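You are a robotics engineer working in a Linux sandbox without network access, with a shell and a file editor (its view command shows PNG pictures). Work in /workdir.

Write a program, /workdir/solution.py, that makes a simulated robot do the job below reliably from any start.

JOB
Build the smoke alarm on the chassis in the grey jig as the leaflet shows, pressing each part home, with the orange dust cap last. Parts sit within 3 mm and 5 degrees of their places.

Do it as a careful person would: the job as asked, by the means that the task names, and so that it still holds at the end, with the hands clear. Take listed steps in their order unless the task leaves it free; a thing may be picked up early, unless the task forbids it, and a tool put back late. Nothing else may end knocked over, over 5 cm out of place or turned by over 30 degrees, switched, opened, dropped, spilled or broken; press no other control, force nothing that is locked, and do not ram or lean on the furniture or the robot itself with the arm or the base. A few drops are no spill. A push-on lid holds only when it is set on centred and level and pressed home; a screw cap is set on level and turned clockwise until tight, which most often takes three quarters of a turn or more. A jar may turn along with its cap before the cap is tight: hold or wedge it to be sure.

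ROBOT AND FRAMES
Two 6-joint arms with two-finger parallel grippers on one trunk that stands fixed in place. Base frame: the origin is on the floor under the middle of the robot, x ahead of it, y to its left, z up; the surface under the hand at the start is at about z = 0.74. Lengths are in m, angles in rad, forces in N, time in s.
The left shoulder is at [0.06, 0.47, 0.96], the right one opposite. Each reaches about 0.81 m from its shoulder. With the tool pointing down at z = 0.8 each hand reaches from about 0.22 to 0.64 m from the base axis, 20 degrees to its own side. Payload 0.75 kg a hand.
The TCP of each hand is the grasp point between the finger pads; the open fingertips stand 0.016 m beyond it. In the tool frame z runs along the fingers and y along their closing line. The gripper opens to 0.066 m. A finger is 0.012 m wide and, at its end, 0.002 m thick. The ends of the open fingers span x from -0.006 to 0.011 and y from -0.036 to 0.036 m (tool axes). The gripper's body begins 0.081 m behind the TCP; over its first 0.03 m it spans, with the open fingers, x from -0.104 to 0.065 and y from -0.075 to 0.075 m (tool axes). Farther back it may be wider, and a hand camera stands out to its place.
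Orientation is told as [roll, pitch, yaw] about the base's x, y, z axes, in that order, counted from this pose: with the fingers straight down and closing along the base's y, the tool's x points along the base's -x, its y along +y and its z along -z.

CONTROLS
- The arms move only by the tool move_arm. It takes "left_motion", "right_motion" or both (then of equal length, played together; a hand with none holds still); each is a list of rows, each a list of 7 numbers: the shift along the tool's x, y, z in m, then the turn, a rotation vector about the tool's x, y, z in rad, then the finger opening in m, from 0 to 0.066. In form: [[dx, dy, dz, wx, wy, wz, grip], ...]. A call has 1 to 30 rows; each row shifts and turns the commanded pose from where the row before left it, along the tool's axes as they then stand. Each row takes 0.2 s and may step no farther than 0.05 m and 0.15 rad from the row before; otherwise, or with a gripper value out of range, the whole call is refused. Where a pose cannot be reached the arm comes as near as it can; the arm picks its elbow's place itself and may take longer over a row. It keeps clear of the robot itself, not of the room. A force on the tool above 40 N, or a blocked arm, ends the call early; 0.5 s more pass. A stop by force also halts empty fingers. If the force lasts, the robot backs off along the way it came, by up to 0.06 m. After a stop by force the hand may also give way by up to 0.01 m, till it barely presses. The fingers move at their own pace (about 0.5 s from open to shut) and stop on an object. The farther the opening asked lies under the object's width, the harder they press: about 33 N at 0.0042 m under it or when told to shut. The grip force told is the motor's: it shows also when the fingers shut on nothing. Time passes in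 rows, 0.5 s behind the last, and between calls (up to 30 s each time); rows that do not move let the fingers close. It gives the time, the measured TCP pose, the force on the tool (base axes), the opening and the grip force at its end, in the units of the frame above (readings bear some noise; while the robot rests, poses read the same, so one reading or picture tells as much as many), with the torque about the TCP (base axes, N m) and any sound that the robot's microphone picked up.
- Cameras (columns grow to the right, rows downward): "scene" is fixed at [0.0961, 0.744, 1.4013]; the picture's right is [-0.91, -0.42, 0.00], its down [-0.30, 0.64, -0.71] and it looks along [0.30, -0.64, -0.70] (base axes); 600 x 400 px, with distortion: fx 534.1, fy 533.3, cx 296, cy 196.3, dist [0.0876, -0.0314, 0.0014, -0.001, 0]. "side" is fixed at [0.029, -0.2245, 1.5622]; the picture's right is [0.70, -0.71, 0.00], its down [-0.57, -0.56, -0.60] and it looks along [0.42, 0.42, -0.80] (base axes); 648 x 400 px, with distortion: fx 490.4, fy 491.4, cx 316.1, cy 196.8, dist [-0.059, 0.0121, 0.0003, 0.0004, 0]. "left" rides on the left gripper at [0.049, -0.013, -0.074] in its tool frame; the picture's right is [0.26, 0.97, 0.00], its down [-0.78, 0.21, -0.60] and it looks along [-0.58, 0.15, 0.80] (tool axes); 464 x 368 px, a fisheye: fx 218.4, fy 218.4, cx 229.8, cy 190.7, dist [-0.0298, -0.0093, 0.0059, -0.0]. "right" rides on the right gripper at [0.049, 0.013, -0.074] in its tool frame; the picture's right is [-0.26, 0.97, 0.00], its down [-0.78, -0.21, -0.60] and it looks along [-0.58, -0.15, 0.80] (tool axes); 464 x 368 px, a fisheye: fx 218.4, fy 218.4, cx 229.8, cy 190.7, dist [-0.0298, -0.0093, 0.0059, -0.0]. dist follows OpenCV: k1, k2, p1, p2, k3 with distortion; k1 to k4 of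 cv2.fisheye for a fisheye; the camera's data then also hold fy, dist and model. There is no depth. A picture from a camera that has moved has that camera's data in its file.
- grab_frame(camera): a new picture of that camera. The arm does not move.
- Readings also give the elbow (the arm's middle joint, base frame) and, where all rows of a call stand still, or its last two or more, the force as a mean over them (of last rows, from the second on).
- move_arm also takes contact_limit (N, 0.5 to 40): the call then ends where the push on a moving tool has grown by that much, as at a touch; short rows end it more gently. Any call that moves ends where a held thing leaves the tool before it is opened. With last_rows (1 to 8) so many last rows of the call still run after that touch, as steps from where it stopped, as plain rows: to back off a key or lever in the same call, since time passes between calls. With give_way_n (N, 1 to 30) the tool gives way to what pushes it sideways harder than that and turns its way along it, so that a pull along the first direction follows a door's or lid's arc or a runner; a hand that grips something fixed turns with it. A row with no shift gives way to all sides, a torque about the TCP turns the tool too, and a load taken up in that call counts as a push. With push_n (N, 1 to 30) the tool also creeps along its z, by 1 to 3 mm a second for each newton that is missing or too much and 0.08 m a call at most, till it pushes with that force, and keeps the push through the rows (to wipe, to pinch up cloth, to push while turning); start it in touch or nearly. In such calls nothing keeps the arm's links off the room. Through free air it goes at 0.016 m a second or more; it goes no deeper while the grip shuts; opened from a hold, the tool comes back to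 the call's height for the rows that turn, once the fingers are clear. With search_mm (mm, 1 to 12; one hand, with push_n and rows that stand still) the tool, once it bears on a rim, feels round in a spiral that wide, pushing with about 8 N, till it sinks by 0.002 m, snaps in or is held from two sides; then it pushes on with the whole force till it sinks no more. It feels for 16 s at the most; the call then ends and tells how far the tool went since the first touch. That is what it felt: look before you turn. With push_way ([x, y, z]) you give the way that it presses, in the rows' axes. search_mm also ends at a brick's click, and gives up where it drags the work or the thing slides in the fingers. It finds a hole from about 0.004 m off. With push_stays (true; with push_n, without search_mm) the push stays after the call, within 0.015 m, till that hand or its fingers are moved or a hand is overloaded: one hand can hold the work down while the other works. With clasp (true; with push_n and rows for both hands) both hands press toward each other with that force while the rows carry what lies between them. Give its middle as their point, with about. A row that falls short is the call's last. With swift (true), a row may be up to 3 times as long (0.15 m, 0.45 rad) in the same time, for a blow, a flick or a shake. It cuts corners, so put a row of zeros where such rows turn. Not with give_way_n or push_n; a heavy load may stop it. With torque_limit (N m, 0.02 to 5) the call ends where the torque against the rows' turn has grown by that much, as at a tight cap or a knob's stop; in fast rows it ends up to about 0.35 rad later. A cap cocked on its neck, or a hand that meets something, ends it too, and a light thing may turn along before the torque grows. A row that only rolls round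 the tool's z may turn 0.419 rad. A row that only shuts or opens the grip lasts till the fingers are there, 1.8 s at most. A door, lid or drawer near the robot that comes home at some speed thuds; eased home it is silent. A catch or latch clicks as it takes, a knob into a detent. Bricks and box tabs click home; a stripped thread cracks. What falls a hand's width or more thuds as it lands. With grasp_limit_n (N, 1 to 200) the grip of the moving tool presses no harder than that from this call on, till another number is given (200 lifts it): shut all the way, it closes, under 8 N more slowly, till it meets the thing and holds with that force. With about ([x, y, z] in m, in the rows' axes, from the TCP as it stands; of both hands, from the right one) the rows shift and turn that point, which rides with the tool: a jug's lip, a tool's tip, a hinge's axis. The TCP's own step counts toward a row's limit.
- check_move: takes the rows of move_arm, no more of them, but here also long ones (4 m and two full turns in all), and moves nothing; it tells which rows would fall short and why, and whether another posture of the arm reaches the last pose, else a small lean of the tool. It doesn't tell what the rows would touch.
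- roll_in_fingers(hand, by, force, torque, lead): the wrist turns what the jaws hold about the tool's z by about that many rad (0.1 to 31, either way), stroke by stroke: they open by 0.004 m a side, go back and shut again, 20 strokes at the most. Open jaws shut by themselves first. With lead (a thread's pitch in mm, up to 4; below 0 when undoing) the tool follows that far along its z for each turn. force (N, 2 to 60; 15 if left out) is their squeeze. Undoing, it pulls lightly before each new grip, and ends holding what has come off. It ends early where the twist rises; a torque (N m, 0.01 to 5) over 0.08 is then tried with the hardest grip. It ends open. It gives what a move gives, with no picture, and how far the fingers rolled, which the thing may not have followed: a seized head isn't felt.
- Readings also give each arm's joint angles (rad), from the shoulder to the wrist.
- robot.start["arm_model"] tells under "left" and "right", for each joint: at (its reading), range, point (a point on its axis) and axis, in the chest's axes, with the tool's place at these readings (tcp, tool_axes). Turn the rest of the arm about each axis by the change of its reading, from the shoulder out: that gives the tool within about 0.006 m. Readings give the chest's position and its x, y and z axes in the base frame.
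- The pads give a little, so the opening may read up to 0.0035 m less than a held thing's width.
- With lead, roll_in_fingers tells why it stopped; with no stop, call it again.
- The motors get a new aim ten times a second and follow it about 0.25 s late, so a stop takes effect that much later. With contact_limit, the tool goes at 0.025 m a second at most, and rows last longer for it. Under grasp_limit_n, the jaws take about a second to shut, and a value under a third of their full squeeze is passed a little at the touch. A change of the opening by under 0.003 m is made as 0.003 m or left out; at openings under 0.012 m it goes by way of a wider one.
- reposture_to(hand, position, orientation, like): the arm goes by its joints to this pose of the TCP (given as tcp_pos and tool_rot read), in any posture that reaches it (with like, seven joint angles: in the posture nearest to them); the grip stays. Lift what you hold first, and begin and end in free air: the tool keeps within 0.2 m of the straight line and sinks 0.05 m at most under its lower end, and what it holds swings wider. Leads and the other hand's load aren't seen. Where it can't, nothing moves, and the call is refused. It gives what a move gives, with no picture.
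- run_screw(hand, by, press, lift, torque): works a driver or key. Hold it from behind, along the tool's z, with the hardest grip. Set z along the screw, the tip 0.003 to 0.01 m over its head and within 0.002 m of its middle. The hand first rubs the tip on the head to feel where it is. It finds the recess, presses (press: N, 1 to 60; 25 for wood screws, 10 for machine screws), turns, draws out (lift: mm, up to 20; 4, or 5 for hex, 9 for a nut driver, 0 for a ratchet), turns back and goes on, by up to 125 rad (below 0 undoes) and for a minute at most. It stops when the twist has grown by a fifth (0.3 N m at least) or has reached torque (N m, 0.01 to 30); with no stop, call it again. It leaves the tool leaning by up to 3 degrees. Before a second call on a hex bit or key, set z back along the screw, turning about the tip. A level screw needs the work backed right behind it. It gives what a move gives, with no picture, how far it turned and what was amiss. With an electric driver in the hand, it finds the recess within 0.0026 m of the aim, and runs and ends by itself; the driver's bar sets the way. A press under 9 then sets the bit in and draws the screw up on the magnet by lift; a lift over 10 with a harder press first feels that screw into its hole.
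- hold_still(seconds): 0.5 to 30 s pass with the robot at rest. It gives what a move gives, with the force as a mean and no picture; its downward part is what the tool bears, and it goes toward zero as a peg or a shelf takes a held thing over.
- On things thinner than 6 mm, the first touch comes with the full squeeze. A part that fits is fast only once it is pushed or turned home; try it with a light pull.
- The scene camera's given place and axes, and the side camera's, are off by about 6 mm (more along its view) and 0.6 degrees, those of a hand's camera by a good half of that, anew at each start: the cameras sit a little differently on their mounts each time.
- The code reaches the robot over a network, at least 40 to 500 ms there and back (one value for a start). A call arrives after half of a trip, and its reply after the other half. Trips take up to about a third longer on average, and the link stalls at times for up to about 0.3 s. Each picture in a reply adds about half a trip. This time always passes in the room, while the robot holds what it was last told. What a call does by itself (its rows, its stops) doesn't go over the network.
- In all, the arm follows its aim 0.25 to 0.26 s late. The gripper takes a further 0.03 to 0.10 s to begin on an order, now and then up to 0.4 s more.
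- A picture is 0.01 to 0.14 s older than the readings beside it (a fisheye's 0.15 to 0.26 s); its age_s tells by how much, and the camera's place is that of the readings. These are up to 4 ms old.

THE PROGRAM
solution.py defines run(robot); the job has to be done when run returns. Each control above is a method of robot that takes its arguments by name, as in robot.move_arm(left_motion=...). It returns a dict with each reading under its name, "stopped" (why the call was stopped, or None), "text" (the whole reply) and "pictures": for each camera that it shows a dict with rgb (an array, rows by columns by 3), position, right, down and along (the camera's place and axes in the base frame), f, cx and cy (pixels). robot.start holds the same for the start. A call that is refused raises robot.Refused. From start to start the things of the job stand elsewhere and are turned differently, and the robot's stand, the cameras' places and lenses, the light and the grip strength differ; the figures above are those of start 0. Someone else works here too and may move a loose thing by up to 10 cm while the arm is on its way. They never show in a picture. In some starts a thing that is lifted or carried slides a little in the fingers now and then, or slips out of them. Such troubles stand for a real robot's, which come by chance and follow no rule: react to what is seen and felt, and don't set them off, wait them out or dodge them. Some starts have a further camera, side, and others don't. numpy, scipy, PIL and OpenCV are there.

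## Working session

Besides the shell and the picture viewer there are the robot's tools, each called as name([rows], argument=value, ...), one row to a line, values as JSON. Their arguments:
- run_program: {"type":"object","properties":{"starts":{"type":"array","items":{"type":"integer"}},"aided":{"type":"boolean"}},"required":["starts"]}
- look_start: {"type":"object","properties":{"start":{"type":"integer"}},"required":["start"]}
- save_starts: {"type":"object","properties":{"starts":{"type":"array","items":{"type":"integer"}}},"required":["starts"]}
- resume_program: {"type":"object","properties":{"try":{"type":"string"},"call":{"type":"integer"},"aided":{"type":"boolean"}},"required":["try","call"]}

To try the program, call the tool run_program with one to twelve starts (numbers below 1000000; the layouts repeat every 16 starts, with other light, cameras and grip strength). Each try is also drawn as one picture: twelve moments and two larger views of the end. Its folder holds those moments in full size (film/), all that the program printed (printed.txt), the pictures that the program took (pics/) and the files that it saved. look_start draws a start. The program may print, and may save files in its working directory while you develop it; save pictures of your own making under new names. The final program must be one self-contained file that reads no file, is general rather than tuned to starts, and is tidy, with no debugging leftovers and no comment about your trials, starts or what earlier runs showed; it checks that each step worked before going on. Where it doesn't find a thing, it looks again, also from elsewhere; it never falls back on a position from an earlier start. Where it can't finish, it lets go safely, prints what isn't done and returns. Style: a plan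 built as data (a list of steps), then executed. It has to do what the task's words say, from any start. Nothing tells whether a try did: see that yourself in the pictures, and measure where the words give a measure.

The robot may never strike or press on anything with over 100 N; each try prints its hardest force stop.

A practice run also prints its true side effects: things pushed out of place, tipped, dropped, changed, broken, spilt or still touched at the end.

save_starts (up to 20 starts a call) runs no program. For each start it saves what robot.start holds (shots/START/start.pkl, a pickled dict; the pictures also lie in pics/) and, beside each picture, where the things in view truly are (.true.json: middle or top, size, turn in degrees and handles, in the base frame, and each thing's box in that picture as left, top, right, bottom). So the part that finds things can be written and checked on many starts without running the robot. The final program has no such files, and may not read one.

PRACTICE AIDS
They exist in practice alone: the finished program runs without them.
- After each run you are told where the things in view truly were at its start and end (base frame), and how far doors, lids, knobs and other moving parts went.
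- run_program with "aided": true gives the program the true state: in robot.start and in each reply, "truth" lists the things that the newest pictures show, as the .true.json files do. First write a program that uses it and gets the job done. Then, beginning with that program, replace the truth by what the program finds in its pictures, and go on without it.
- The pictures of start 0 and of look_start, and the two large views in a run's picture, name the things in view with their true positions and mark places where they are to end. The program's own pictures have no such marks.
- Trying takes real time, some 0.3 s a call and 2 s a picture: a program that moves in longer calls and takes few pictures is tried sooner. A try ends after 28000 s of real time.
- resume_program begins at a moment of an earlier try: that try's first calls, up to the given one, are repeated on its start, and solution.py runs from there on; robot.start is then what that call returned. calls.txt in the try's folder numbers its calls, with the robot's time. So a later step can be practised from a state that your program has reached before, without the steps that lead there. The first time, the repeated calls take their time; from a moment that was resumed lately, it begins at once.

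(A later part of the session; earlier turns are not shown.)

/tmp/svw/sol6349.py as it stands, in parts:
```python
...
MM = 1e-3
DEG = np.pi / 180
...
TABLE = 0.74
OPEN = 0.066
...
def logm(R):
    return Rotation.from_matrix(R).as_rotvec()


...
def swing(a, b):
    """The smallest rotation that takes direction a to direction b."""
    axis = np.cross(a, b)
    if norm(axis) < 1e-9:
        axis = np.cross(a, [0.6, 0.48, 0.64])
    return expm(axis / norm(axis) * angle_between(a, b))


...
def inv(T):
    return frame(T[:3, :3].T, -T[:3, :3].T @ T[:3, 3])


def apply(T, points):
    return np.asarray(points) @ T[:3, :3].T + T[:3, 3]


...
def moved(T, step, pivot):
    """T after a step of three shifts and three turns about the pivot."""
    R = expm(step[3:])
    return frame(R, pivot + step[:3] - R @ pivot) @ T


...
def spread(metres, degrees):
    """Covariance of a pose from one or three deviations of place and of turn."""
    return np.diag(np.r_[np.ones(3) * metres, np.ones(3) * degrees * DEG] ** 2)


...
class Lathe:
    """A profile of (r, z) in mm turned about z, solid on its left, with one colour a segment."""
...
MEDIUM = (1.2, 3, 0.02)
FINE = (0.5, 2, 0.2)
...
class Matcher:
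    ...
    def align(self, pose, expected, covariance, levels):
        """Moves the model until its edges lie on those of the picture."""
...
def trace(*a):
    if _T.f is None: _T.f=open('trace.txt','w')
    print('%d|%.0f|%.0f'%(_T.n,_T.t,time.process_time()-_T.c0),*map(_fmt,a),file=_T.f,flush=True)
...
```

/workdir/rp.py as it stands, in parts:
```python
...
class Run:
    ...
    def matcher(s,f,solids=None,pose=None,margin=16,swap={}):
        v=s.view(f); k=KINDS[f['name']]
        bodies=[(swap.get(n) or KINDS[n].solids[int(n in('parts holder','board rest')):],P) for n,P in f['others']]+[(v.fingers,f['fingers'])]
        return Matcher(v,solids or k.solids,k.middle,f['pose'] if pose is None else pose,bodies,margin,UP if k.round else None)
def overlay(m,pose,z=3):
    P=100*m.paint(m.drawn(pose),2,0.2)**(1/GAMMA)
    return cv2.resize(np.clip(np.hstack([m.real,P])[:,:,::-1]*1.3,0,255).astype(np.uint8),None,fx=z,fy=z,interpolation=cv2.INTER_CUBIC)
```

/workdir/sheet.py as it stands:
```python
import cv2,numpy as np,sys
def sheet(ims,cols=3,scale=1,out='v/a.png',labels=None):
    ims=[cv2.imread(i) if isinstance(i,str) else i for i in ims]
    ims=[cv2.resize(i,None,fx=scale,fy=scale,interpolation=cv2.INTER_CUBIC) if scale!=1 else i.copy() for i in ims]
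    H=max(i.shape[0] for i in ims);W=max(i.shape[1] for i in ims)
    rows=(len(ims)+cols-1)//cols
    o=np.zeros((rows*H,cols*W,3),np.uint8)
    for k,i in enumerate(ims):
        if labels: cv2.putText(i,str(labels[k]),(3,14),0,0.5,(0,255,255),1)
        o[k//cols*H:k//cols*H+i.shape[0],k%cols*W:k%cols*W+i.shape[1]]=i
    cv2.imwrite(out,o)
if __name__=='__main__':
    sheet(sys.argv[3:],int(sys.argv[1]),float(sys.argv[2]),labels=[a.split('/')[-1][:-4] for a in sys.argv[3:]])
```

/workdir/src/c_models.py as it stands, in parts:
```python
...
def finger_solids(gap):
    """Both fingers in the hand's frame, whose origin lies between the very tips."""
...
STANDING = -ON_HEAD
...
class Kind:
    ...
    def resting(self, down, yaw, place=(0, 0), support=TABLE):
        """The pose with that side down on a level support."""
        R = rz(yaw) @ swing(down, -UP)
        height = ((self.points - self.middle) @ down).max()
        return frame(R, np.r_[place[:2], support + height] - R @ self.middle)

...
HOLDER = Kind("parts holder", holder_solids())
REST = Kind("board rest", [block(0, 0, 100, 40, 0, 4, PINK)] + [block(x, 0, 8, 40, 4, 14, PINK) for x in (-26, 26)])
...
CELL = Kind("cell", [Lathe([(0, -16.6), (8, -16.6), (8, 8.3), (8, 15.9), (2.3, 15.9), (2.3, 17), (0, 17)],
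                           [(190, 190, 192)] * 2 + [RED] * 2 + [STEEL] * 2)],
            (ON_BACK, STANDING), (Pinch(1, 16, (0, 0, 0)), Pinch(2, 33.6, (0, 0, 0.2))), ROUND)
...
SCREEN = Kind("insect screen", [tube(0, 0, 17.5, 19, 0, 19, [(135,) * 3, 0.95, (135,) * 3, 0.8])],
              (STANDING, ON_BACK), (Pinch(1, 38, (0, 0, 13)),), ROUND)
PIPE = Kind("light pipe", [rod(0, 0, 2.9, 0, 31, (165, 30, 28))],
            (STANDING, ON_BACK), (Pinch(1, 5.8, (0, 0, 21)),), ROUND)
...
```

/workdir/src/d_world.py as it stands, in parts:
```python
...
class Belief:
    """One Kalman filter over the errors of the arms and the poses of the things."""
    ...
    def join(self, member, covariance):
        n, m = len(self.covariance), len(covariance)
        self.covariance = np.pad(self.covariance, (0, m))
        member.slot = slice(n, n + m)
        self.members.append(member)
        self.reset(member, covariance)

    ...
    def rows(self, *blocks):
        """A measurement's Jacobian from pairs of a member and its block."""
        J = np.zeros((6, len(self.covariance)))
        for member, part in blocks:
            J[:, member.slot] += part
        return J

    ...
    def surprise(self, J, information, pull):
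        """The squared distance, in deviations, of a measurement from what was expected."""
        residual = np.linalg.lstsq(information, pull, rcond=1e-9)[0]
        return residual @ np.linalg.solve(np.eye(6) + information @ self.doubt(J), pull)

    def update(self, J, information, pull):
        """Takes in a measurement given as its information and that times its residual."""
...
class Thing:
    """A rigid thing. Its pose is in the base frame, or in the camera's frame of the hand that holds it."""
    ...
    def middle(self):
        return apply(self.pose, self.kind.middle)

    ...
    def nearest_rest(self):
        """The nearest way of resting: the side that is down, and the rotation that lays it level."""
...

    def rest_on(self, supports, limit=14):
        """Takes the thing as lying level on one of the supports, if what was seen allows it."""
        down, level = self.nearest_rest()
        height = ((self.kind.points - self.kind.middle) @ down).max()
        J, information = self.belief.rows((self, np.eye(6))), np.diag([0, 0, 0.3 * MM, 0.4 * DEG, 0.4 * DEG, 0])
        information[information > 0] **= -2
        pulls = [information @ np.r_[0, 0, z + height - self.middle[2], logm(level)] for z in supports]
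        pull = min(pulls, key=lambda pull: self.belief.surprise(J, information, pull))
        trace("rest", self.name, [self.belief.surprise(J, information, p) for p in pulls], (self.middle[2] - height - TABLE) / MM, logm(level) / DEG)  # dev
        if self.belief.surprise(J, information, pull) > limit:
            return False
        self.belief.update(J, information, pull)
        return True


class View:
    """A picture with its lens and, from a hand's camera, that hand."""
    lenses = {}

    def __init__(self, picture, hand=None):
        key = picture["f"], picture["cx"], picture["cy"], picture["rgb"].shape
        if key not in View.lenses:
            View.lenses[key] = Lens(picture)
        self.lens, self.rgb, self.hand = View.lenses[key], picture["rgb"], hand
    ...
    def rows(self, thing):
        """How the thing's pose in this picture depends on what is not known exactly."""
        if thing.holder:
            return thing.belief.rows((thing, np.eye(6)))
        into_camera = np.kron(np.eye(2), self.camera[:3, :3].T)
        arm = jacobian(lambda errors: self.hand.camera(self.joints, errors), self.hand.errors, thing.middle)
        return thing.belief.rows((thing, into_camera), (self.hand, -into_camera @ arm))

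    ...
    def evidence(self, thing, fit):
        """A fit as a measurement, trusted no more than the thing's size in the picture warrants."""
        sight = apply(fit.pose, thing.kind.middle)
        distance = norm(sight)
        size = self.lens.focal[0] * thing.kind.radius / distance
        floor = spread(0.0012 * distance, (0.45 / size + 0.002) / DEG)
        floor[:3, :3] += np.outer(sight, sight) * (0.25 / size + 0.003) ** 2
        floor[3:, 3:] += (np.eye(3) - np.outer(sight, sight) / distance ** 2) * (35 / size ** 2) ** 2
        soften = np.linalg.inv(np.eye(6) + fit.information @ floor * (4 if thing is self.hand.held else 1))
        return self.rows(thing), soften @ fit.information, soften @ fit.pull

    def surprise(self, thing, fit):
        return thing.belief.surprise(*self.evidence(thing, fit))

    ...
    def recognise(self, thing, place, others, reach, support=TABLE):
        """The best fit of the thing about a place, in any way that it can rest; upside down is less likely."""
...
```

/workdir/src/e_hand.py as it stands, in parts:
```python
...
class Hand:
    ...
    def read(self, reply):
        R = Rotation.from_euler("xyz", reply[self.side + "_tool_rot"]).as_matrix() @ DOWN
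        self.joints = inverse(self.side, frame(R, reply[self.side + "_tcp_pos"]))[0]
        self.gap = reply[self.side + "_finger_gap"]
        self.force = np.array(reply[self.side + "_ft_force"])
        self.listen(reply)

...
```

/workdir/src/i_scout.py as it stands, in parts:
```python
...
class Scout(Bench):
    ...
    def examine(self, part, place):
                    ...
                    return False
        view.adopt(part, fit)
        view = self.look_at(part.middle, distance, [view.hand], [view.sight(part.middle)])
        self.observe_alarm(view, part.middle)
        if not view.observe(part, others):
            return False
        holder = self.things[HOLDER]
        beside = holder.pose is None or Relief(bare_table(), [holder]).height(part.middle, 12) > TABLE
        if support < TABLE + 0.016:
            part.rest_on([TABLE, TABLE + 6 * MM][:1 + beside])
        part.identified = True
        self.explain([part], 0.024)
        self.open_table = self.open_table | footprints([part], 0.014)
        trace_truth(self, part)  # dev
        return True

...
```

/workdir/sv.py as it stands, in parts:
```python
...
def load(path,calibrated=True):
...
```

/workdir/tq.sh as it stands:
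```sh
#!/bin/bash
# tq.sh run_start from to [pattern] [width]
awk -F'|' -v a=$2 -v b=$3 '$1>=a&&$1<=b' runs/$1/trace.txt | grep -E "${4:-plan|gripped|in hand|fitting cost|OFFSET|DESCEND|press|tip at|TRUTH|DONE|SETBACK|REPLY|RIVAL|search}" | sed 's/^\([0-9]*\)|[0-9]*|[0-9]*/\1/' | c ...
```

```bash
cd /workdir; ./tq.sh 021_start31 86 175 'plan|gripped|in hand|fitting cost|DESCEND|DEPTH|press|tip at|TRUTH|DONE|SETBACK|REPLY|RIVAL|search' 120 | head -60; echo; ./tq.sh 021_start20 0 100 'plan|gripped|in hand|fitting cost|DESCEND|DEPTH|press|tip at|TRUTH|DONE|SETBACK|REPLY|RIVAL|search' 120 | head -30
```

```text
96 press 8 [0.1 -0.4 9.5]
98 in hand [0.97 -0.46 -4.74] [-0.21 -0.03 -0.98] 4.6
98 DEPTH [1.26 -1.09 7.95] False
98 fitting cost 0.34 lean 12.31
100 in hand [1.48 -0.49 -2.84] [-0.26 -0.03 -0.96] 4.6
102 DESCEND [1 -0.67 0]
115 press 8 [-0.7 0.4 11.5]
116 DEPTH [0.54 -1.26 6.2] False
117 in hand [1.54 -0.52 -2.96] [-0.28 -0.03 -0.96] 4.6
117 fitting cost 0.6 lean 16.43
119 DESCEND [-0.99 0.68 0]
131 press 8 [-4.4 3.7 11.2]
133 in hand [1.82 -0.59 -4.95] [-0.23 -0.03 -0.97] 4.6
133 DEPTH [0.7 -0.68 8.65] False
133 fitting cost 0.4 lean 13.47
135 DESCEND [0.56 0.83 0]
146 press 8 [-0.4 -2.1 11.1]
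148 in hand [2.16 -0.66 -5.89] [-0.19 -0.04 -0.98] 4.6
148 DEPTH [0.94 -1.05 9.96] False
149 in hand [0.45 -0.57 -4.86] [-0.36 -0.03 -0.93] 4.6
149 fitting cost 1.04 lean 20.85
151 in hand [-0.53 -0.49 -3.24] [-0.43 -0.02 -0.9] 4.6
154 in hand [1.07 -0.5 -2.54] [-0.33 -0.02 -0.94] 4.6
154 DESCEND [-0.57 -0.82 0]
170 press 8 [1.1 -1.8 11]
172 in hand [1.86 -0.76 -4.54] [-0.27 -0.03 -0.96] 4.6
172 DEPTH [1.41 -2.37 3.48] False
174 TRUTH light pipe [436 70 32] 95 0 est-truth [0.2 -2.7 0.4] z axis [-0.01 0.19 0.98]
174 plan light pipe left cost 0.14 0.14 via False

27 TRUTH light pipe [410 -246 21] 90 0 est-truth [-0.8 -0.1 0.5] z axis [0 0 1]
27 plan light pipe right cost 0.18 0.06 via False
30 gripped 4.8 hand in part [-0.03 0.19 17.98] [0.31 -0.04 0.55] lean 7.67
32 in hand [-1.54 -0.28 -3.49] [-0.09 0.01 -1] 4.8
32 fitting cost 0.05 lean 4.84
34 DESCEND [0 0 0]
49 press 8 [-3.4 -3.1 10.2]
50 DEPTH [0.06 -0.13 1.48] False
52 TRUTH light pipe [486 -79 32] 106 0 est-truth [-0.1 1.8 0.2] z axis [0.07 -0.13 0.99]
52 plan light pipe right cost 0.21 0.1 via False
55 gripped 4.6 hand in part [0.38 -0.45 18.75] [-0.19 0.26 -0.2] lean 4.71
57 in hand [0.38 -0.13 -2.95] [-0.05 0 -1] 4.6
57 fitting cost 0.4 lean 2.44
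60 in hand [0.09 -0.15 -2.89] [0.01 0.01 -1] 4.6
60 DESCEND [0 0 0]
74 press 8 [1.7 2.4 11.2]
75 DEPTH [1.2 0.73 0.86] False
77 TRUTH light pipe [487 -79 32] 160 0 est-truth [-1.3 0.6 0.1] z axis [0.04 -0.04 1]
77 DONE light pipe False
77 TRUTH light pipe [487 -79 32] 160 0 est-truth [-0.9 -0.1 0.5] z axis [0 0 1]
79 TRUTH test plunger [395 201 16] -142 0 est-truth [2.3 0.4 -0.1] z axis [0 0 1]
79 plan test plunger left cost 3.7 1.01 via False
82 gripped 7.8 hand in part [0.26 0.73 19.77] [-0.88 0.36 0.06] lean 29.59
84 in hand [0.64 -0.08 -1.26] [0.5 -0 -0.86] 7.8
84 fitting cost 2.69 lean 30.07
86 DESCEND [0 0 0]
99 press 8 [0.7 -0.3 11.7]
100 DEPTH [0.19 -0.96 -0.22] False
```

```bash
cd /workdir; cat > t37.py <<'E'
from rp import *
import collections
def pipe(ct,cb,L=31,r=2.9,dome=False):
    top=[(r*np.cos(a),L-ct+ct*np.sin(a)) for a in np.linspace(0,np.pi/2,5)] if dome else [(r,L-ct),(r-ct,L),(0,L)] if ct else [(r,L),(0,L)]
    if dome: top[-1]=(0,L)
    return [Lathe(([(0,0),(r-cb,0),(r,cb)] if cb else [(0,0),(r,0)])+top,(165,30,28))]
V={'flat':pipe(0,0),'c1':pipe(1,0),'c1c1':pipe(1,1),'c.7':pipe(.7,.7),'dome':pipe(2.9,0,dome=True),'domec1':pipe(2.9,1,dome=True),'d1.5c1':pipe(1.5,1,dome=True)}
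res=collections.defaultdict(lambda:collections.defaultdict(list))
for name,sel in (('021_start31',[54,55,56,57,59,60,61]),('021_start20',[27,28,29,30,32,33,34,52,77])):
    R=Run(name)
    for f in R.fits:
        if f['name']=='light pipe' and f['n'] in sel:
            o=[]
            for k,sol in V.items():
                m=R.matcher(f,sol); P=f['pose']; cam=f['camera']
                if not(f['held'] and name[-2:]=='31' and f['n']>59):
                    mid=apply(P,PIPE.middle); P=moved(P,np.r_[0,0,0,logm(swing(P[:3,2],cam[2,:3]))],mid)
                fit=m.align(P,P,spread(3*MM,0.3),[MEDIUM,FINE,FINE])
                W=cam@fit.pose; o.append('%s %.3f z%.1f'%(k,fit.edges,(apply(W,PIPE.middle)[2]-TABLE)/MM)); res[k]['e'].append(fit.edges)
            print(name[-2:],f['n'],int(f['held']),' | '.join(o))
for k in V: print(k,np.mean(res[k]['e']))
E
python t37.py
```

```text
31 54 0 flat 0.943 z23.5 | c1 0.936 z24.2 | c1c1 0.936 z24.2 | c.7 0.938 z23.9 | dome 0.934 z24.9 | domec1 0.934 z24.9 | d1.5c1 0.930 z24.6
31 55 0 flat 0.965 z21.3 | c1 0.969 z22.3 | c1c1 0.970 z22.3 | c.7 0.966 z22.1 | dome 0.974 z23.2 | domec1 0.975 z23.2 | d1.5c1 0.972 z22.5
31 56 0 flat 0.902 z25.8 | c1 0.942 z23.2 | c1c1 0.942 z23.2 | c.7 0.941 z22.8 | dome 0.946 z24.2 | domec1 0.946 z24.2 | d1.5c1 0.942 z23.4
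31 57 0 flat 0.968 z22.4 | c1 0.972 z23.2 | c1c1 0.972 z23.2 | c.7 0.971 z22.9 | dome 0.974 z24.2 | domec1 0.974 z24.2 | d1.5c1 0.972 z23.4
31 59 1 flat 0.907 z56.2 | c1 0.919 z53.9 | c1c1 0.933 z53.3 | c.7 0.920 z53.4 | dome 0.930 z54.6 | domec1 0.931 z54.9 | d1.5c1 0.935 z53.7
31 60 1 flat 0.927 z71.3 | c1 0.921 z73.5 | c1c1 0.917 z74.8 | c.7 0.922 z73.8 | dome 0.916 z75.3 | domec1 0.905 z76.6 | d1.5c1 0.914 z75.4
31 61 1 flat 0.924 z55.3 | c1 0.918 z56.0 | c1c1 0.913 z55.8 | c.7 0.914 z56.1 | dome 0.912 z55.9 | domec1 0.913 z55.9 | d1.5c1 0.913 z55.2
20 27 0 flat 0.956 z22.1 | c1 0.959 z22.6 | c1c1 0.959 z22.5 | c.7 0.959 z22.5 | dome 0.962 z23.6 | domec1 0.961 z23.4 | d1.5c1 0.957 z22.8
20 28 0 flat 0.901 z22.5 | c1 0.908 z22.9 | c1c1 0.908 z22.9 | c.7 0.907 z22.9 | dome 0.915 z23.7 | domec1 0.916 z23.8 | d1.5c1 0.903 z23.0
20 29 0 flat 0.946 z21.1 | c1 0.948 z22.1 | c1c1 0.948 z22.1 | c.7 0.947 z21.8 | dome 0.948 z23.2 | domec1 0.948 z23.2 | d1.5c1 0.948 z22.3
20 30 0 flat 0.939 z23.7 | c1 0.941 z23.8 | c1c1 0.941 z23.8 | c.7 0.941 z23.6 | dome 0.943 z24.7 | domec1 0.943 z24.7 | d1.5c1 0.942 z24.1
20 32 1 flat 0.861 z45.6 | c1 0.864 z47.2 | c1c1 0.873 z48.0 | c.7 0.874 z47.3 | dome 0.869 z49.1 | domec1 0.856 z50.0 | d1.5c1 0.865 z48.6
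20 33 1 flat 0.952 z64.4 | c1 0.960 z67.1 | c1c1 0.942 z68.4 | c.7 0.948 z67.1 | dome 0.943 z69.4 | domec1 0.936 z70.9 | d1.5c1 0.940 z69.0
20 34 1 flat 0.910 z50.9 | c1 0.912 z51.6 | c1c1 0.911 z51.9 | c.7 0.914 z51.5 | dome 0.909 z52.3 | domec1 0.901 z52.9 | d1.5c1 0.904 z52.1
20 52 0 flat 0.945 z31.4 | c1 0.947 z31.7 | c1c1 0.946 z31.8 | c.7 0.947 z31.6 | dome 0.948 z32.5 | domec1 0.945 z32.4 | d1.5c1 0.944 z31.9
20 77 0 flat 0.946 z32.7 | c1 0.945 z33.1 | c1c1 0.945 z33.1 | c.7 0.947 z33.0 | dome 0.945 z33.8 | domec1 0.945 z33.8 | d1.5c1 0.945 z33.3
flat 0.930710319429636
c1 0.9351231530308723
c1c1 0.9347477406263351
c.7 0.9347136206924915
dome 0.9354579821228981
domec1 0.9331401623785496
d1.5c1 0.9328347034752369
```

```bash
cd /workdir; python - <<'E'
p='src/d_world.py'; s=open(p).read()
old=s[s.index("    def rest_on("):s.index("class View:")]
new='''    def rest_on(self, supports, limit=14):
        """Takes the thing as level, and as on one of the supports if any are named, if what was seen allows it."""
        down, level = self.nearest_rest()
        bottom = self.middle[2] - ((self.kind.points - self.kind.middle) @ down).max()
        J = self.belief.rows((self, np.eye(6)))
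        information = np.diag([0, 0, bool(supports) / (0.3 * MM), 1 / (0.4 * DEG), 1 / (0.4 * DEG), 0]) ** 2
        pulls = [information @ np.r_[0, 0, z - bottom, logm(level)] for z in supports or [bottom]]
        pull = min(pulls, key=lambda pull: self.belief.surprise(J, information, pull))
        trace("rest", self.name, [self.belief.surprise(J, information, p) for p in pulls], (bottom - TABLE) / MM, logm(level) / DEG)  # dev
        if self.belief.surprise(J, information, pull) < limit:
            self.belief.update(J, information, pull)


'''
s=s.replace(old,new)
s=s.replace("""        floor[3:, 3:] += (np.eye(3) - np.outer(sight, sight) / distance ** 2) * (35 / size ** 2) ** 2
""","""        tilt = (140 if thing.kind.slender else 35) / size ** 2
        floor[3:, 3:] += (np.eye(3) - np.outer(sight, sight) / distance ** 2) * tilt ** 2
""")
open(p,'w').write(s)
p='src/i_scout.py'; s=open(p).read()
s=s.replace("""        if support < TABLE + 0.016:
""","""        if kind.slender:
            part.rest_on([], 25)
        if support < TABLE + 0.016:
""")
open(p,'w').write(s)
E
grep -n "DONE\|SETBACK" runs/021_start19/trace.txt | cut -d: -f2- | cut -c1-100 | head -30
```

```text
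57|287|82 DONE circuit board True
95|446|97 DONE horn True
121|540|109 DONE smoke chamber True
132|632|119 SETBACK the fingers missed the insect screen 
137|679|123 SETBACK the fingers missed the insect screen 
138|689|124 SETBACK a hand did not get where it was sent 
141|711|127 SETBACK the insect screen is not where it was 
143|730|130 SETBACK a hand did not get where it was sent 
144|740|131 SETBACK a hand did not get where it was sent 
147|754|132 SETBACK the insect screen is not where it was 
152|779|135 SETBACK the insect screen is not where it was 
158|814|140 SETBACK a pose was out of reach 
163|857|144 SETBACK the fingers missed the insect screen 
166|879|146 SETBACK the insect screen is not where it was 
171|907|149 SETBACK the insect screen is not where it was 
173|927|153 SETBACK a hand did not get where it was sent 
178|958|156 SETBACK the insect screen is not where it was 
182|975|159 SETBACK the insect screen is not where it was 
184|986|162 SETBACK no hand can take the insect screen 
185|997|163 SETBACK a hand did not get where it was sent 
185|1000|164 SETBACK a hand did not get where it was sent 
185|1004|164 SETBACK a hand did not get where it was sent 
185|1007|164 SETBACK a hand did not get where it was sent 
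198|1089|173 SETBACK the cell has turned in the fingers 
206|1147|178 SETBACK the cell cannot go in as it is held 
214|1203|181 SETBACK the cell cannot go in as it is held 
222|1267|186 SETBACK the cell cannot go in as it is held 
230|1326|191 SETBACK the cell cannot go in as it is held 
238|1384|194 SETBACK the cell cannot go in as it is held 
246|1441|198 SETBACK the cell cannot go in as it is held 
```

```bash
cd /workdir; ./tq.sh 021_start19 122 144 '.' 150 | grep -v "fit .* chassis\|fit .* board" | head -90
```

```text
122   recognise insect screen [[0.52 0.89] [0.52 0.89] [0.49 0.9] [0.49 0.9]]
122   recognise cell [[0.89 0.87] [0.76 0.83] [0.7 0.84] [0.8 0.86]]
122 RIVAL insect screen 0.46 cell 0.77
122     mv l 9 [381.1 -57.9 69.8] err [1.5 0.3 0.9] [-0.3 -0.1 -0.3] F [-4.8 8.1 2.1]
123   recognise insect screen [[0.63 0.84] [0.63 0.84] [0.52 0.79] [0.52 0.79]]
123   recognise cell [[0.69 0.41] [0.35 0.36] [0.54 0.26] [0.73 0.29]]
123     mv l 16 [346.2 -88 76.2] err [-1.9 -0.1 -1.6] [0.1 0.1 0.4] F [2.4 -1.5 1.6]
124   fit 124 insect screen  px 5.61 e 0.35 c 0.55 d [-0.4 0.4 6.3] [3.4 9.5 -2.3]
124     mv l 19 [331.8 398.7 223.2] err [1.8 -1.3 3.2] [-0.3 -0.2 -0.3] F [3.3 -1.9 0.1]
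124     mv r 15 [335.4 12.9 159.3] err [2 -3.6 -5.1] [-0.4 0.6 -0.5] F [-5.4 -8.8 -0.7]
125     mv r 15 [330.6 -396.7 221.2] err [0.5 3.3 1.2] [0.3 -0.4 0.6] F [4.4 2 0.4]
125     mv l 15 [428.7 34.5 159.6] err [0.8 1.7 -4.7] [0.2 0.3 0.2] F [-5.4 7.5 -0.8]
126     mv l 16 [330.9 399 223.3] err [0.9 -1 3.4] [-0.5 -0.7 -0.3] F [4.2 -2.3 0]
126     mv r 14 [429.8 -42.5 159.9] err [1.8 -3.1 -4.4] [-0.3 0.5 -0.7] F [-7 -8.7 -2.1]
127 search insect screen 0.41 [227 147 748]
127     mv r 11 [228.5 139.7 75.8] err [1.5 -0.9 -2] [-0.2 -0.3 0.1] F [-3.5 -10.3 0.8]
128   recognise insect screen [[0.69 0.77] [0.31 0.67] [0.31 0.67] [0.87 0.96]]
128   recognise cell [[0.92 0.59] [0.9 0.64] [0.9 0.83] [0.62 0.39]]
128     mv r 24 [231.3 122.4 75.5] err [-3.4 1 0.4] [0.2 0.1 0.3] F [-1.6 -2.8 1.2]
129   fit 129 insect screen  px 6.03 e 0.66 c 0.86 d [4.1 12.2 2.3] [-0.8 3 -0.2]
129 rest insect screen [87.55] 10.21 [-0.25 11.28 0]
129 TRUTH insect screen [376 -4 15] 108 0 est-truth [-149.8 161.8 14.2] z axis [-0.98 -0.02 -0.2]
129 plan insect screen left cost 17.31 0.08 via [281 -3 759]
129     mv r 28 [329.9 -400.9 222.5] err [-0.2 -0.9 2.4] [0.1 -0.4 0] F [-0.1 0.2 -2.9]
129     mv l 14 [224.3 159.3 71.6] err [-0.7 1.1 -3] [0.4 0.3 -0.1] F [-1.1 4 1.6]
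130   fit 130 insect screen  px 6.45 e 0.94 c 0.99 d [-6.8 -18.5 -1.6] [-7.8 -6.9 -3]
130     mv l 5 [213.8 151.5 54.6] err [0.3 -0.1 -0.6] [0.1 0.1 0.4] F [-1.2 4.3 1.3]
131   fit 131 insect screen  px 4.1 e 0.92 c 0.96 d [-5.1 -0.7 2.8] [-14.1 -9.4 -5.2]
131     creep 0 [3.6 -0.2 25.3] -2.97 lag [0 0 0] [-1.2 4.3 1.3]
131     creep 1 [4 -1.4 24.4] -2.02 lag [-1.7 1.3 -2.1] [-0.9 2.8 1.9]
131     creep 2 [1.8 -1.8 22.1] -0.91 lag [-1.3 2.4 -2.6] [-0.7 2 2.5]
131     creep 3 [1.9 -1.9 19.6] -0.52 lag [-2.1 3.5 -3.1] [1.4 -0.2 2.4]
131     creep 4 [0.1 -1.2 16.3] 0.19 lag [-1.2 3.8 -2.5] [-0.2 1 0.4]
131     creep 5 [-0.5 -0.6 14.3] 0.23 lag [-0.6 3.7 -3.5] [0.4 -0.4 2.4]
131     creep 6 [-0.3 -0.9 11.2] 0.22 lag [-0.7 4 -3.3] [0.1 -0.1 2.5]
131     creep 7 [0.9 -0.4 8.9] 0.07 lag [-1.7 4 -3.7] [0.8 0.2 2.1]
131     creep 8 [-0 1.2 6.4] 0.14 lag [-1.2 2.8 -3.4] [-0.2 -0.1 2]
131     creep 9 [0.1 0.1 4.8] 0.01 lag [-1.4 3.3 -3.4] [0.5 0.1 2.2]
131     creep 10 [0.5 -0.3 3.6] 0.1 lag [-1.7 3.7 -3.4] [0.6 0.4 1.9]
131     creep 11 [-0 0.5 2.1] 0.1 lag [-1.2 3 -2.9] [-0.6 1.3 2.2]
131     creep 12 [0.3 0.1 1.4] 0.09 lag [-1.4 3.4 -3.2] [0.2 0.1 0.9]
131     creep 13 [0.2 0.2 0] 0.09 lag [-1.3 3.3 -2.8] [0.4 0.4 2.7]
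132   fit 132 insect screen  px 3.67 e 0.12 c 0.15 d [3.6 0.3 0.7] [-3.3 -4 -1.7]
132     creep 0 [-0.8 -0.1 4.8] 0.04 lag [0 0 0] [0.4 0.4 2.7]
132     creep 1 [-1 -0.1 3.9] 0.06 lag [0.6 -0 -0.3] [0.3 0.7 2.3]
132     creep 2 [-1 -0.2 3] 0.06 lag [1 0.2 -0.4] [-0.3 1.2 2.3]
132     creep 3 [-1 -0.1 2.3] 0.05 lag [1.4 0.2 -0.6] [-1.2 1 2.3]
132     creep 4 [-0.2 0.8 0.9] 0.08 lag [1.1 -0.6 -0.3] [0.1 0.8 2.1]
132     creep 5 [-0.3 0.9 -0.3] 0.08 lag [1.3 -1.1 -0.1] [-0.8 1.8 2.1]
132     creep 6 [0 0.3 -0.5] -0.1 lag [1.1 -0.9 0] [-1 1.9 1.8]
132 gripped 0 hand in part [0.09 2.92 13.83] [0.03 -0.04 0.55] lean 5.22
132 SETBACK the fingers missed the insect screen 
132     mv l 7 [211.3 154.3 70.3] err [-0.2 1.4 0.2] [-0.1 -0.2 -0] F [0.4 -0.5 -4]
132     mv l 3 [234.5 153.9 95] err [-1.2 0.8 0.4] [-0.2 -0.1 -0.2] F [0.3 -3.9 -3.2]
133   recognise insect screen [[0.83 0.92] [0.84 0.92] [0.76 0.93] [0.76 0.93]]
133   fit 133 insect screen  px 2.88 e 0.94 c 0.96 d [3.1 -5 -0.3] [-1 -0.7 -0.5]
133     mv l 10 [261.1 159.7 57.6] err [-0.5 -0 -0.6] [0 0.1 -0.2] F [-4 3.5 2.2]
134   fit 134 insect screen  px 5.73 e 0.81 c 0.95 d [7.5 6.6 -1.3] [-4.5 11.5 -2]
134 rest insect screen [46.67] 5.12 [0.08 10.16 0]
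134 TRUTH insect screen [376 -4 15] 108 0 est-truth [-149.9 152.8 9.1] z axis [-0.98 0.01 -0.18]
134 plan insect screen left cost 17.52 0.28 via [281 69 759]
134     mv l 24 [219.2 151.6 70.5] err [2.1 -1.4 1.2] [-0.2 -0.1 0.7] F [2.5 -3.9 -1.8]
135   fit 135 insect screen  px 4.18 e 0.81 c 0.94 d [6.7 -0.3 1.1] [-4.6 6.6 -1.6]
135     mv l 4 [217.9 152.4 52] err [-1.4 -0.1 0.3] [0 -0.2 -0.2] F [-0.9 -1.4 1.9]
136   fit 136 insect screen  px 3.43 e 0.8 c 0.95 d [4.4 1.1 2.8] [-1.3 11.2 -0.1]
136     creep 0 [-3.6 -1.4 25.7] 0.28 lag [0 0 0] [-0.9 -1.4 1.9]
136     creep 1 [-1.3 -0.7 22.1] 0.22 lag [-0.7 -0.2 0.6] [-0.5 -1 2.3]
136     creep 2 [-0.2 0.2 18.9] 0.53 lag [-1 -0.7 0.8] [0.4 -1 2.1]
136     creep 3 [0 0.4 15.9] 0.53 lag [-1.2 -0.8 0.8] [-0.7 -0.2 1.6]
136     creep 4 [-0.2 0.5 13.9] 0.49 lag [-0.9 -0.9 -0.1] [-0.3 -0.4 2.3]
136     creep 5 [-0.3 1.4 9.6] 0.48 lag [-0.8 -1.7 1.3] [-0.2 1.1 1.3]
136     creep 6 [-0.6 1.9 7] 0.5 lag [-0.4 -2.8 1.5] [-0.7 1.6 1]
136     creep 7 [-0.4 0.4 6.3] 0.08 lag [-0.3 -2.3 0.4] [-1 0.8 1.2]
136     creep 8 [-0.4 0.5 4] 0.03 lag [-0.3 -2.3 1.2] [-1.2 1.5 1.7]
136     creep 9 [-0.2 0.4 2.7] 0.02 lag [-0.4 -2.2 1.5] [0 0.1 1.5]
136     creep 10 [-0.1 0.6 1.9] 0.01 lag [-0.5 -2.4 1.3] [-0.8 1.1 2.2]
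136     creep 11 [-0.3 0.6 0.8] -0.02 lag [-0.3 -2.4 1.4] [-0.7 0.9 2]
136     creep 12 [0.1 0.7 0] -0 lag [-0.7 -2.4 1.2] [-0.2 1.1 1.8]
137   fit 137 insect screen  px 3.25 e 0.58 c 0.86 d [2.2 2.4 2] [-4.8 4.7 -1.6]
137     creep 0 [-0.5 -1.4 3.9] -0.93 lag [0 0 0] [-0.2 1.1 1.8]
137     creep 1 [0.9 -0.8 3.9] -0.7 lag [-1.2 0.2 0] [-1 1.2 1.8]
137     creep 2 [0.6 -0.2 2.4] -0.69 lag [-1.2 0 0.6] [-0.4 1.8 1.9]
137     creep 3 [1.1 -0.7 2.1] -0.71 lag [-1.9 0.6 -0.1] [0.1 -0.6 2.1]
137     creep 4 [-0.2 -1.5 1.9] -0.1 lag [-1.1 1.6 0.2] [0.1 -0.2 2]
137     creep 5 [-0.7 -0.8 1.5] -0.11 lag [-0.5 1.7 0.7] [0 -1.5 1.1]
137     creep 6 [-0.4 2.3 -0.7] 0.29 lag [-0.5 -0.9 1.9] [-1.7 2.5 1.3]
137     creep 7 [-0.4 1.6 -0.7] 0.17 lag [-0.4 -1.2 1.8] [-1.5 2.8 1.8]
137     creep 8 [0.3 -1 -1] -0.03 lag [-0.8 0.4 2] [0.7 -2.1 1.3]
137 gripped 0 hand in part [0.7 3.11 13.96] [0.3 0.11 0.78] lean 7.7
137 SETBACK the fingers missed the insect screen 
```

```bash
cd /workdir; cat pv.py; grep -E "stock|fixture" runs/021_start19/trace.txt | cut -c1-100; python pv.py 021_start19 122 123 124 126 128 130
```

```text
"pv.py run n n n : the program's pictures by their trace number"
import sys,glob,cv2
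from sheet import sheet
F=[f for f in sorted(glob.glob(f'runs/{sys.argv[1]}/pics/*.png'),key=lambda f:int(f.split('/')[-1].split('_')[0])) if not f.split('/')[-1].startswith('000') and ('left' in f or 'right' in f)]
N=[int(a) for a in sys.argv[2:]]
sheet([cv2.convertScaleAbs(cv2.imread(F[n-1]),alpha=1.3) for n in N],3,1,labels=N)
25|118|21 fixture parts holder 0.52 [445 -11] -89
25|118|25 fixture board rest 0.79 [327 273] 91
25|118|34 stock cover 0.5 [465.97 299.85 764.56]
25|118|39 stock circuit board 0.73 [597.16 385.52 747.36]
25|118|42 stock dust cap 0.41 [329.81 162.13 750.42]
25|118|45 stock smoke chamber 0.67 [450.17 -39.08 758.86]
25|118|49 stock insect screen 0.44 [381.97 -1.94 755.51]
25|118|52 stock cell 0.62 [380.86 -95.32 748]
25|118|55 stock test plunger 0.71 [620.85 -85.49 756]
25|118|58 stock light pipe 0.45 [414.6 -45.37 761.5]
25|118|63 stock yellow sensor 0.8 [504.67 1.83 750.1]
25|118|68 stock blue emitter 0.81 [305.38 -71.45 744.1]
25|118|70 stock horn 0.84 [638.12 154.63 747]
```

View /workdir/v/a.png

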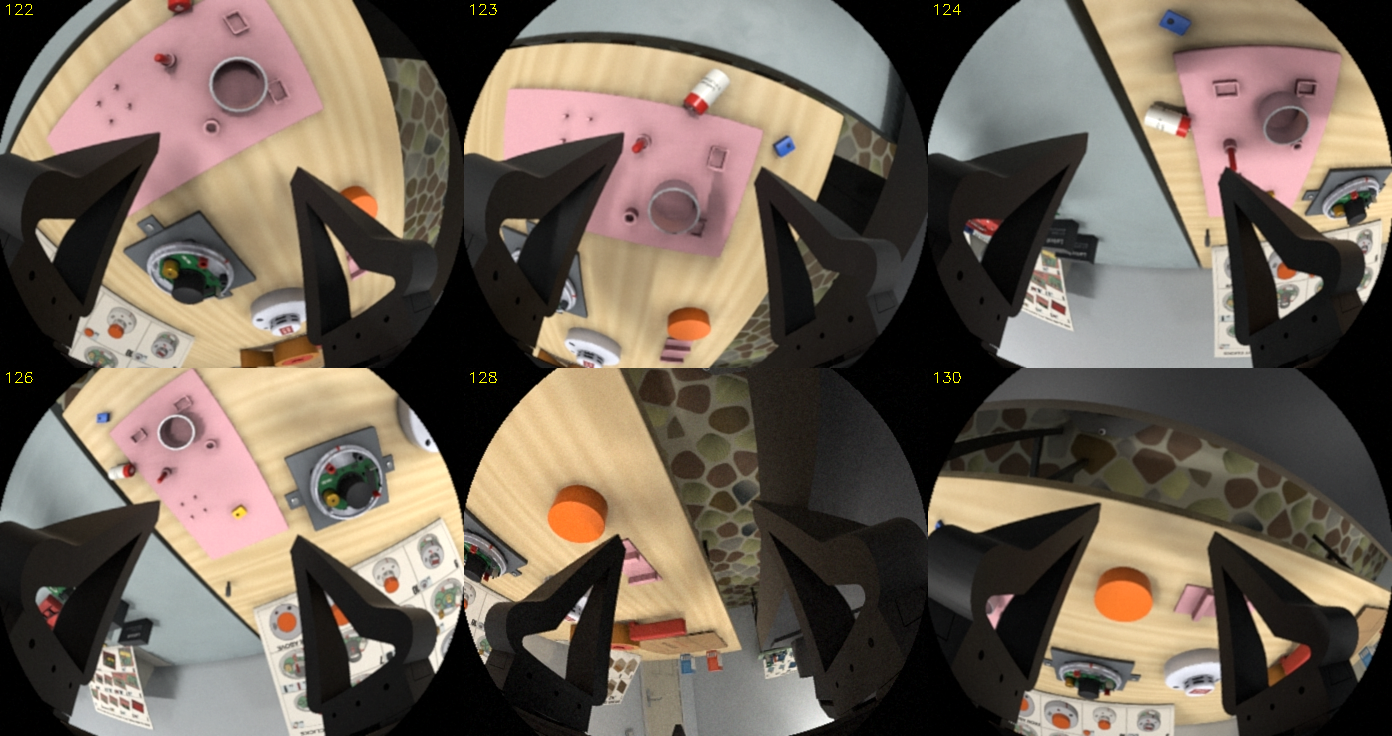

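```bash
cd /workdir; cat > t38.py <<'E'
from rp import *
R=Run('021_start19')
ims=[]
for f in R.fits:
    if f['name']=='insect screen' and f['n'] in (124,129,130,133):
        m=R.matcher(f); ims.append(overlay(m,f['pose'],2.5))
f=[f for f in R.fits if f['n']==124][0]
w=max(i.shape[1] for i in ims)
cv2.imwrite('v/a.png',np.vstack([np.pad(i,((0,4),(0,w-i.shape[1]),(0,0))) for i in ims]))
E
python t38.py
```

```text
(no output)
```

View /workdir/v/a.png

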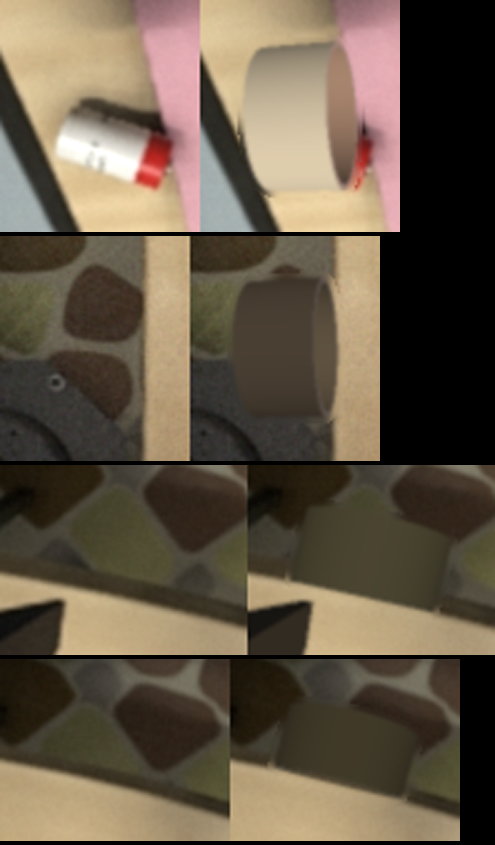

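```bash
cd /workdir; ./tq.sh 021_start19 121 122 '.' 150 | tail -8; cat >> rp.py <<'E'
class FakeHand:
    def __init__(s,cam,fp): s.c=cam; s.fingers=types.SimpleNamespace(pose=fp); s.held=None
    def camera(s,j=None,e=None): return s.c
def raw_view(R,n):
    "a view by picture number, with the camera corrected as in the nearest fit of that hand"
    p=R.F[n-1]; side='left' if 'left' in p else 'right'
    def stated(p):
        j=json.load(open(p[:-4]+'.json')); j['rgb']=cv2.imread(p)[:,:,::-1].copy(); return View(j)
    f=min((f for f in R.fits if f['side']==side),key=lambda f:abs(f['n']-n)); v=stated(p)
    cam=v.stated@inv(stated(R.F[f['n']-1]).stated)@f['camera']
    v.hand=FakeHand(cam,f['fingers']); v.joints=None; v.fingers=finger_solids(OPEN); return v
def thing(kind,pose=None):
    t=Thing(Belief(),kind); t.pose=pose
    if kind in(HOLDER,REST): t.solids=t.solids[1:]
    return t
def stack(ims,cols=2):
    rows=[]
    for k in range(0,len(ims),cols):
        r=ims[k:k+cols]; h=max(i.shape[0] for i in r); rows.append(np.hstack([np.pad(i,((0,h-i.shape[0]+4),(0,8),(0,0))) for i in r]))
    w=max(i.shape[1] for i in rows)
    cv2.imwrite('v/a.png',np.vstack([np.pad(i,((0,0),(0,w-i.shape[1]),(0,0))) for i in rows]))
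E
cat > t38.py <<'E'
from rp import *
import d_world; d_world.trace=lambda *a:print(*a)
R=Run('021_start19'); v=raw_view(R,122); place=np.array([.382,-.002,.7555]); H=thing(HOLDER,HOLDER.resting(STANDING,-89*DEG,(.445,-.011)))
ims=[]
for k in SCREEN,CELL:
    t=thing(k); fit=v.recognise(t,place,[H],.025 if k is SCREEN else .003,TABLE+.006); W=v.camera@fit.pose; print(W[:3,2:].T); place=apply(W,k.middle)
    ims.append(overlay(v.matcher(t,fit.pose,[H],25),fit.pose,2.5))
stack(ims,1)
E
python t38.py
```

```text
121     mv l 5 [522 140.7 70.2] err [-0.6 0.7 1] [0.1 -0.1 0.2] F [3 -3 -2.4]
121 DONE smoke chamber True
121 TRUTH smoke chamber [520 140 35] 161 0 est-truth [-0.3 0.1 0.3] z axis [-0 0.01 1]
121     mv l 7 [402.8 18.8 78.7] err [0.2 1.4 -0.5] [0.4 -0.2 0.3] F [-5 7.5 0]
122   recognise insect screen [[0.52 0.89] [0.52 0.89] [0.49 0.9] [0.49 0.9]]
122   recognise cell [[0.89 0.87] [0.76 0.83] [0.7 0.84] [0.8 0.86]]
122 RIVAL insect screen 0.46 cell 0.77
122     mv l 9 [381.1 -57.9 69.8] err [1.5 0.3 0.9] [-0.3 -0.1 -0.3] F [-4.8 8.1 2.1]
  recognise insect screen [(0.5225873589515686, 0.8986601829528809), (0.5225833654403687, 0.8986600637435913), (0.4712071418762207, 0.8947385549545288), (0.4711979925632477, 0.8947370052337646)]
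[[-0.84  0.5  -0.21]
 [ 0.39 -0.    0.76]]
  recognise cell [(0.8443982601165771, 0.8519529700279236), (0.8199368715286255, 0.8396602272987366), (0.8028408885002136, 0.8638684153556824), (0.7272212505340576, 0.8526015281677246)]
[[-0.63 -0.74 -0.24]
 [ 0.38  0.    0.76]]
```

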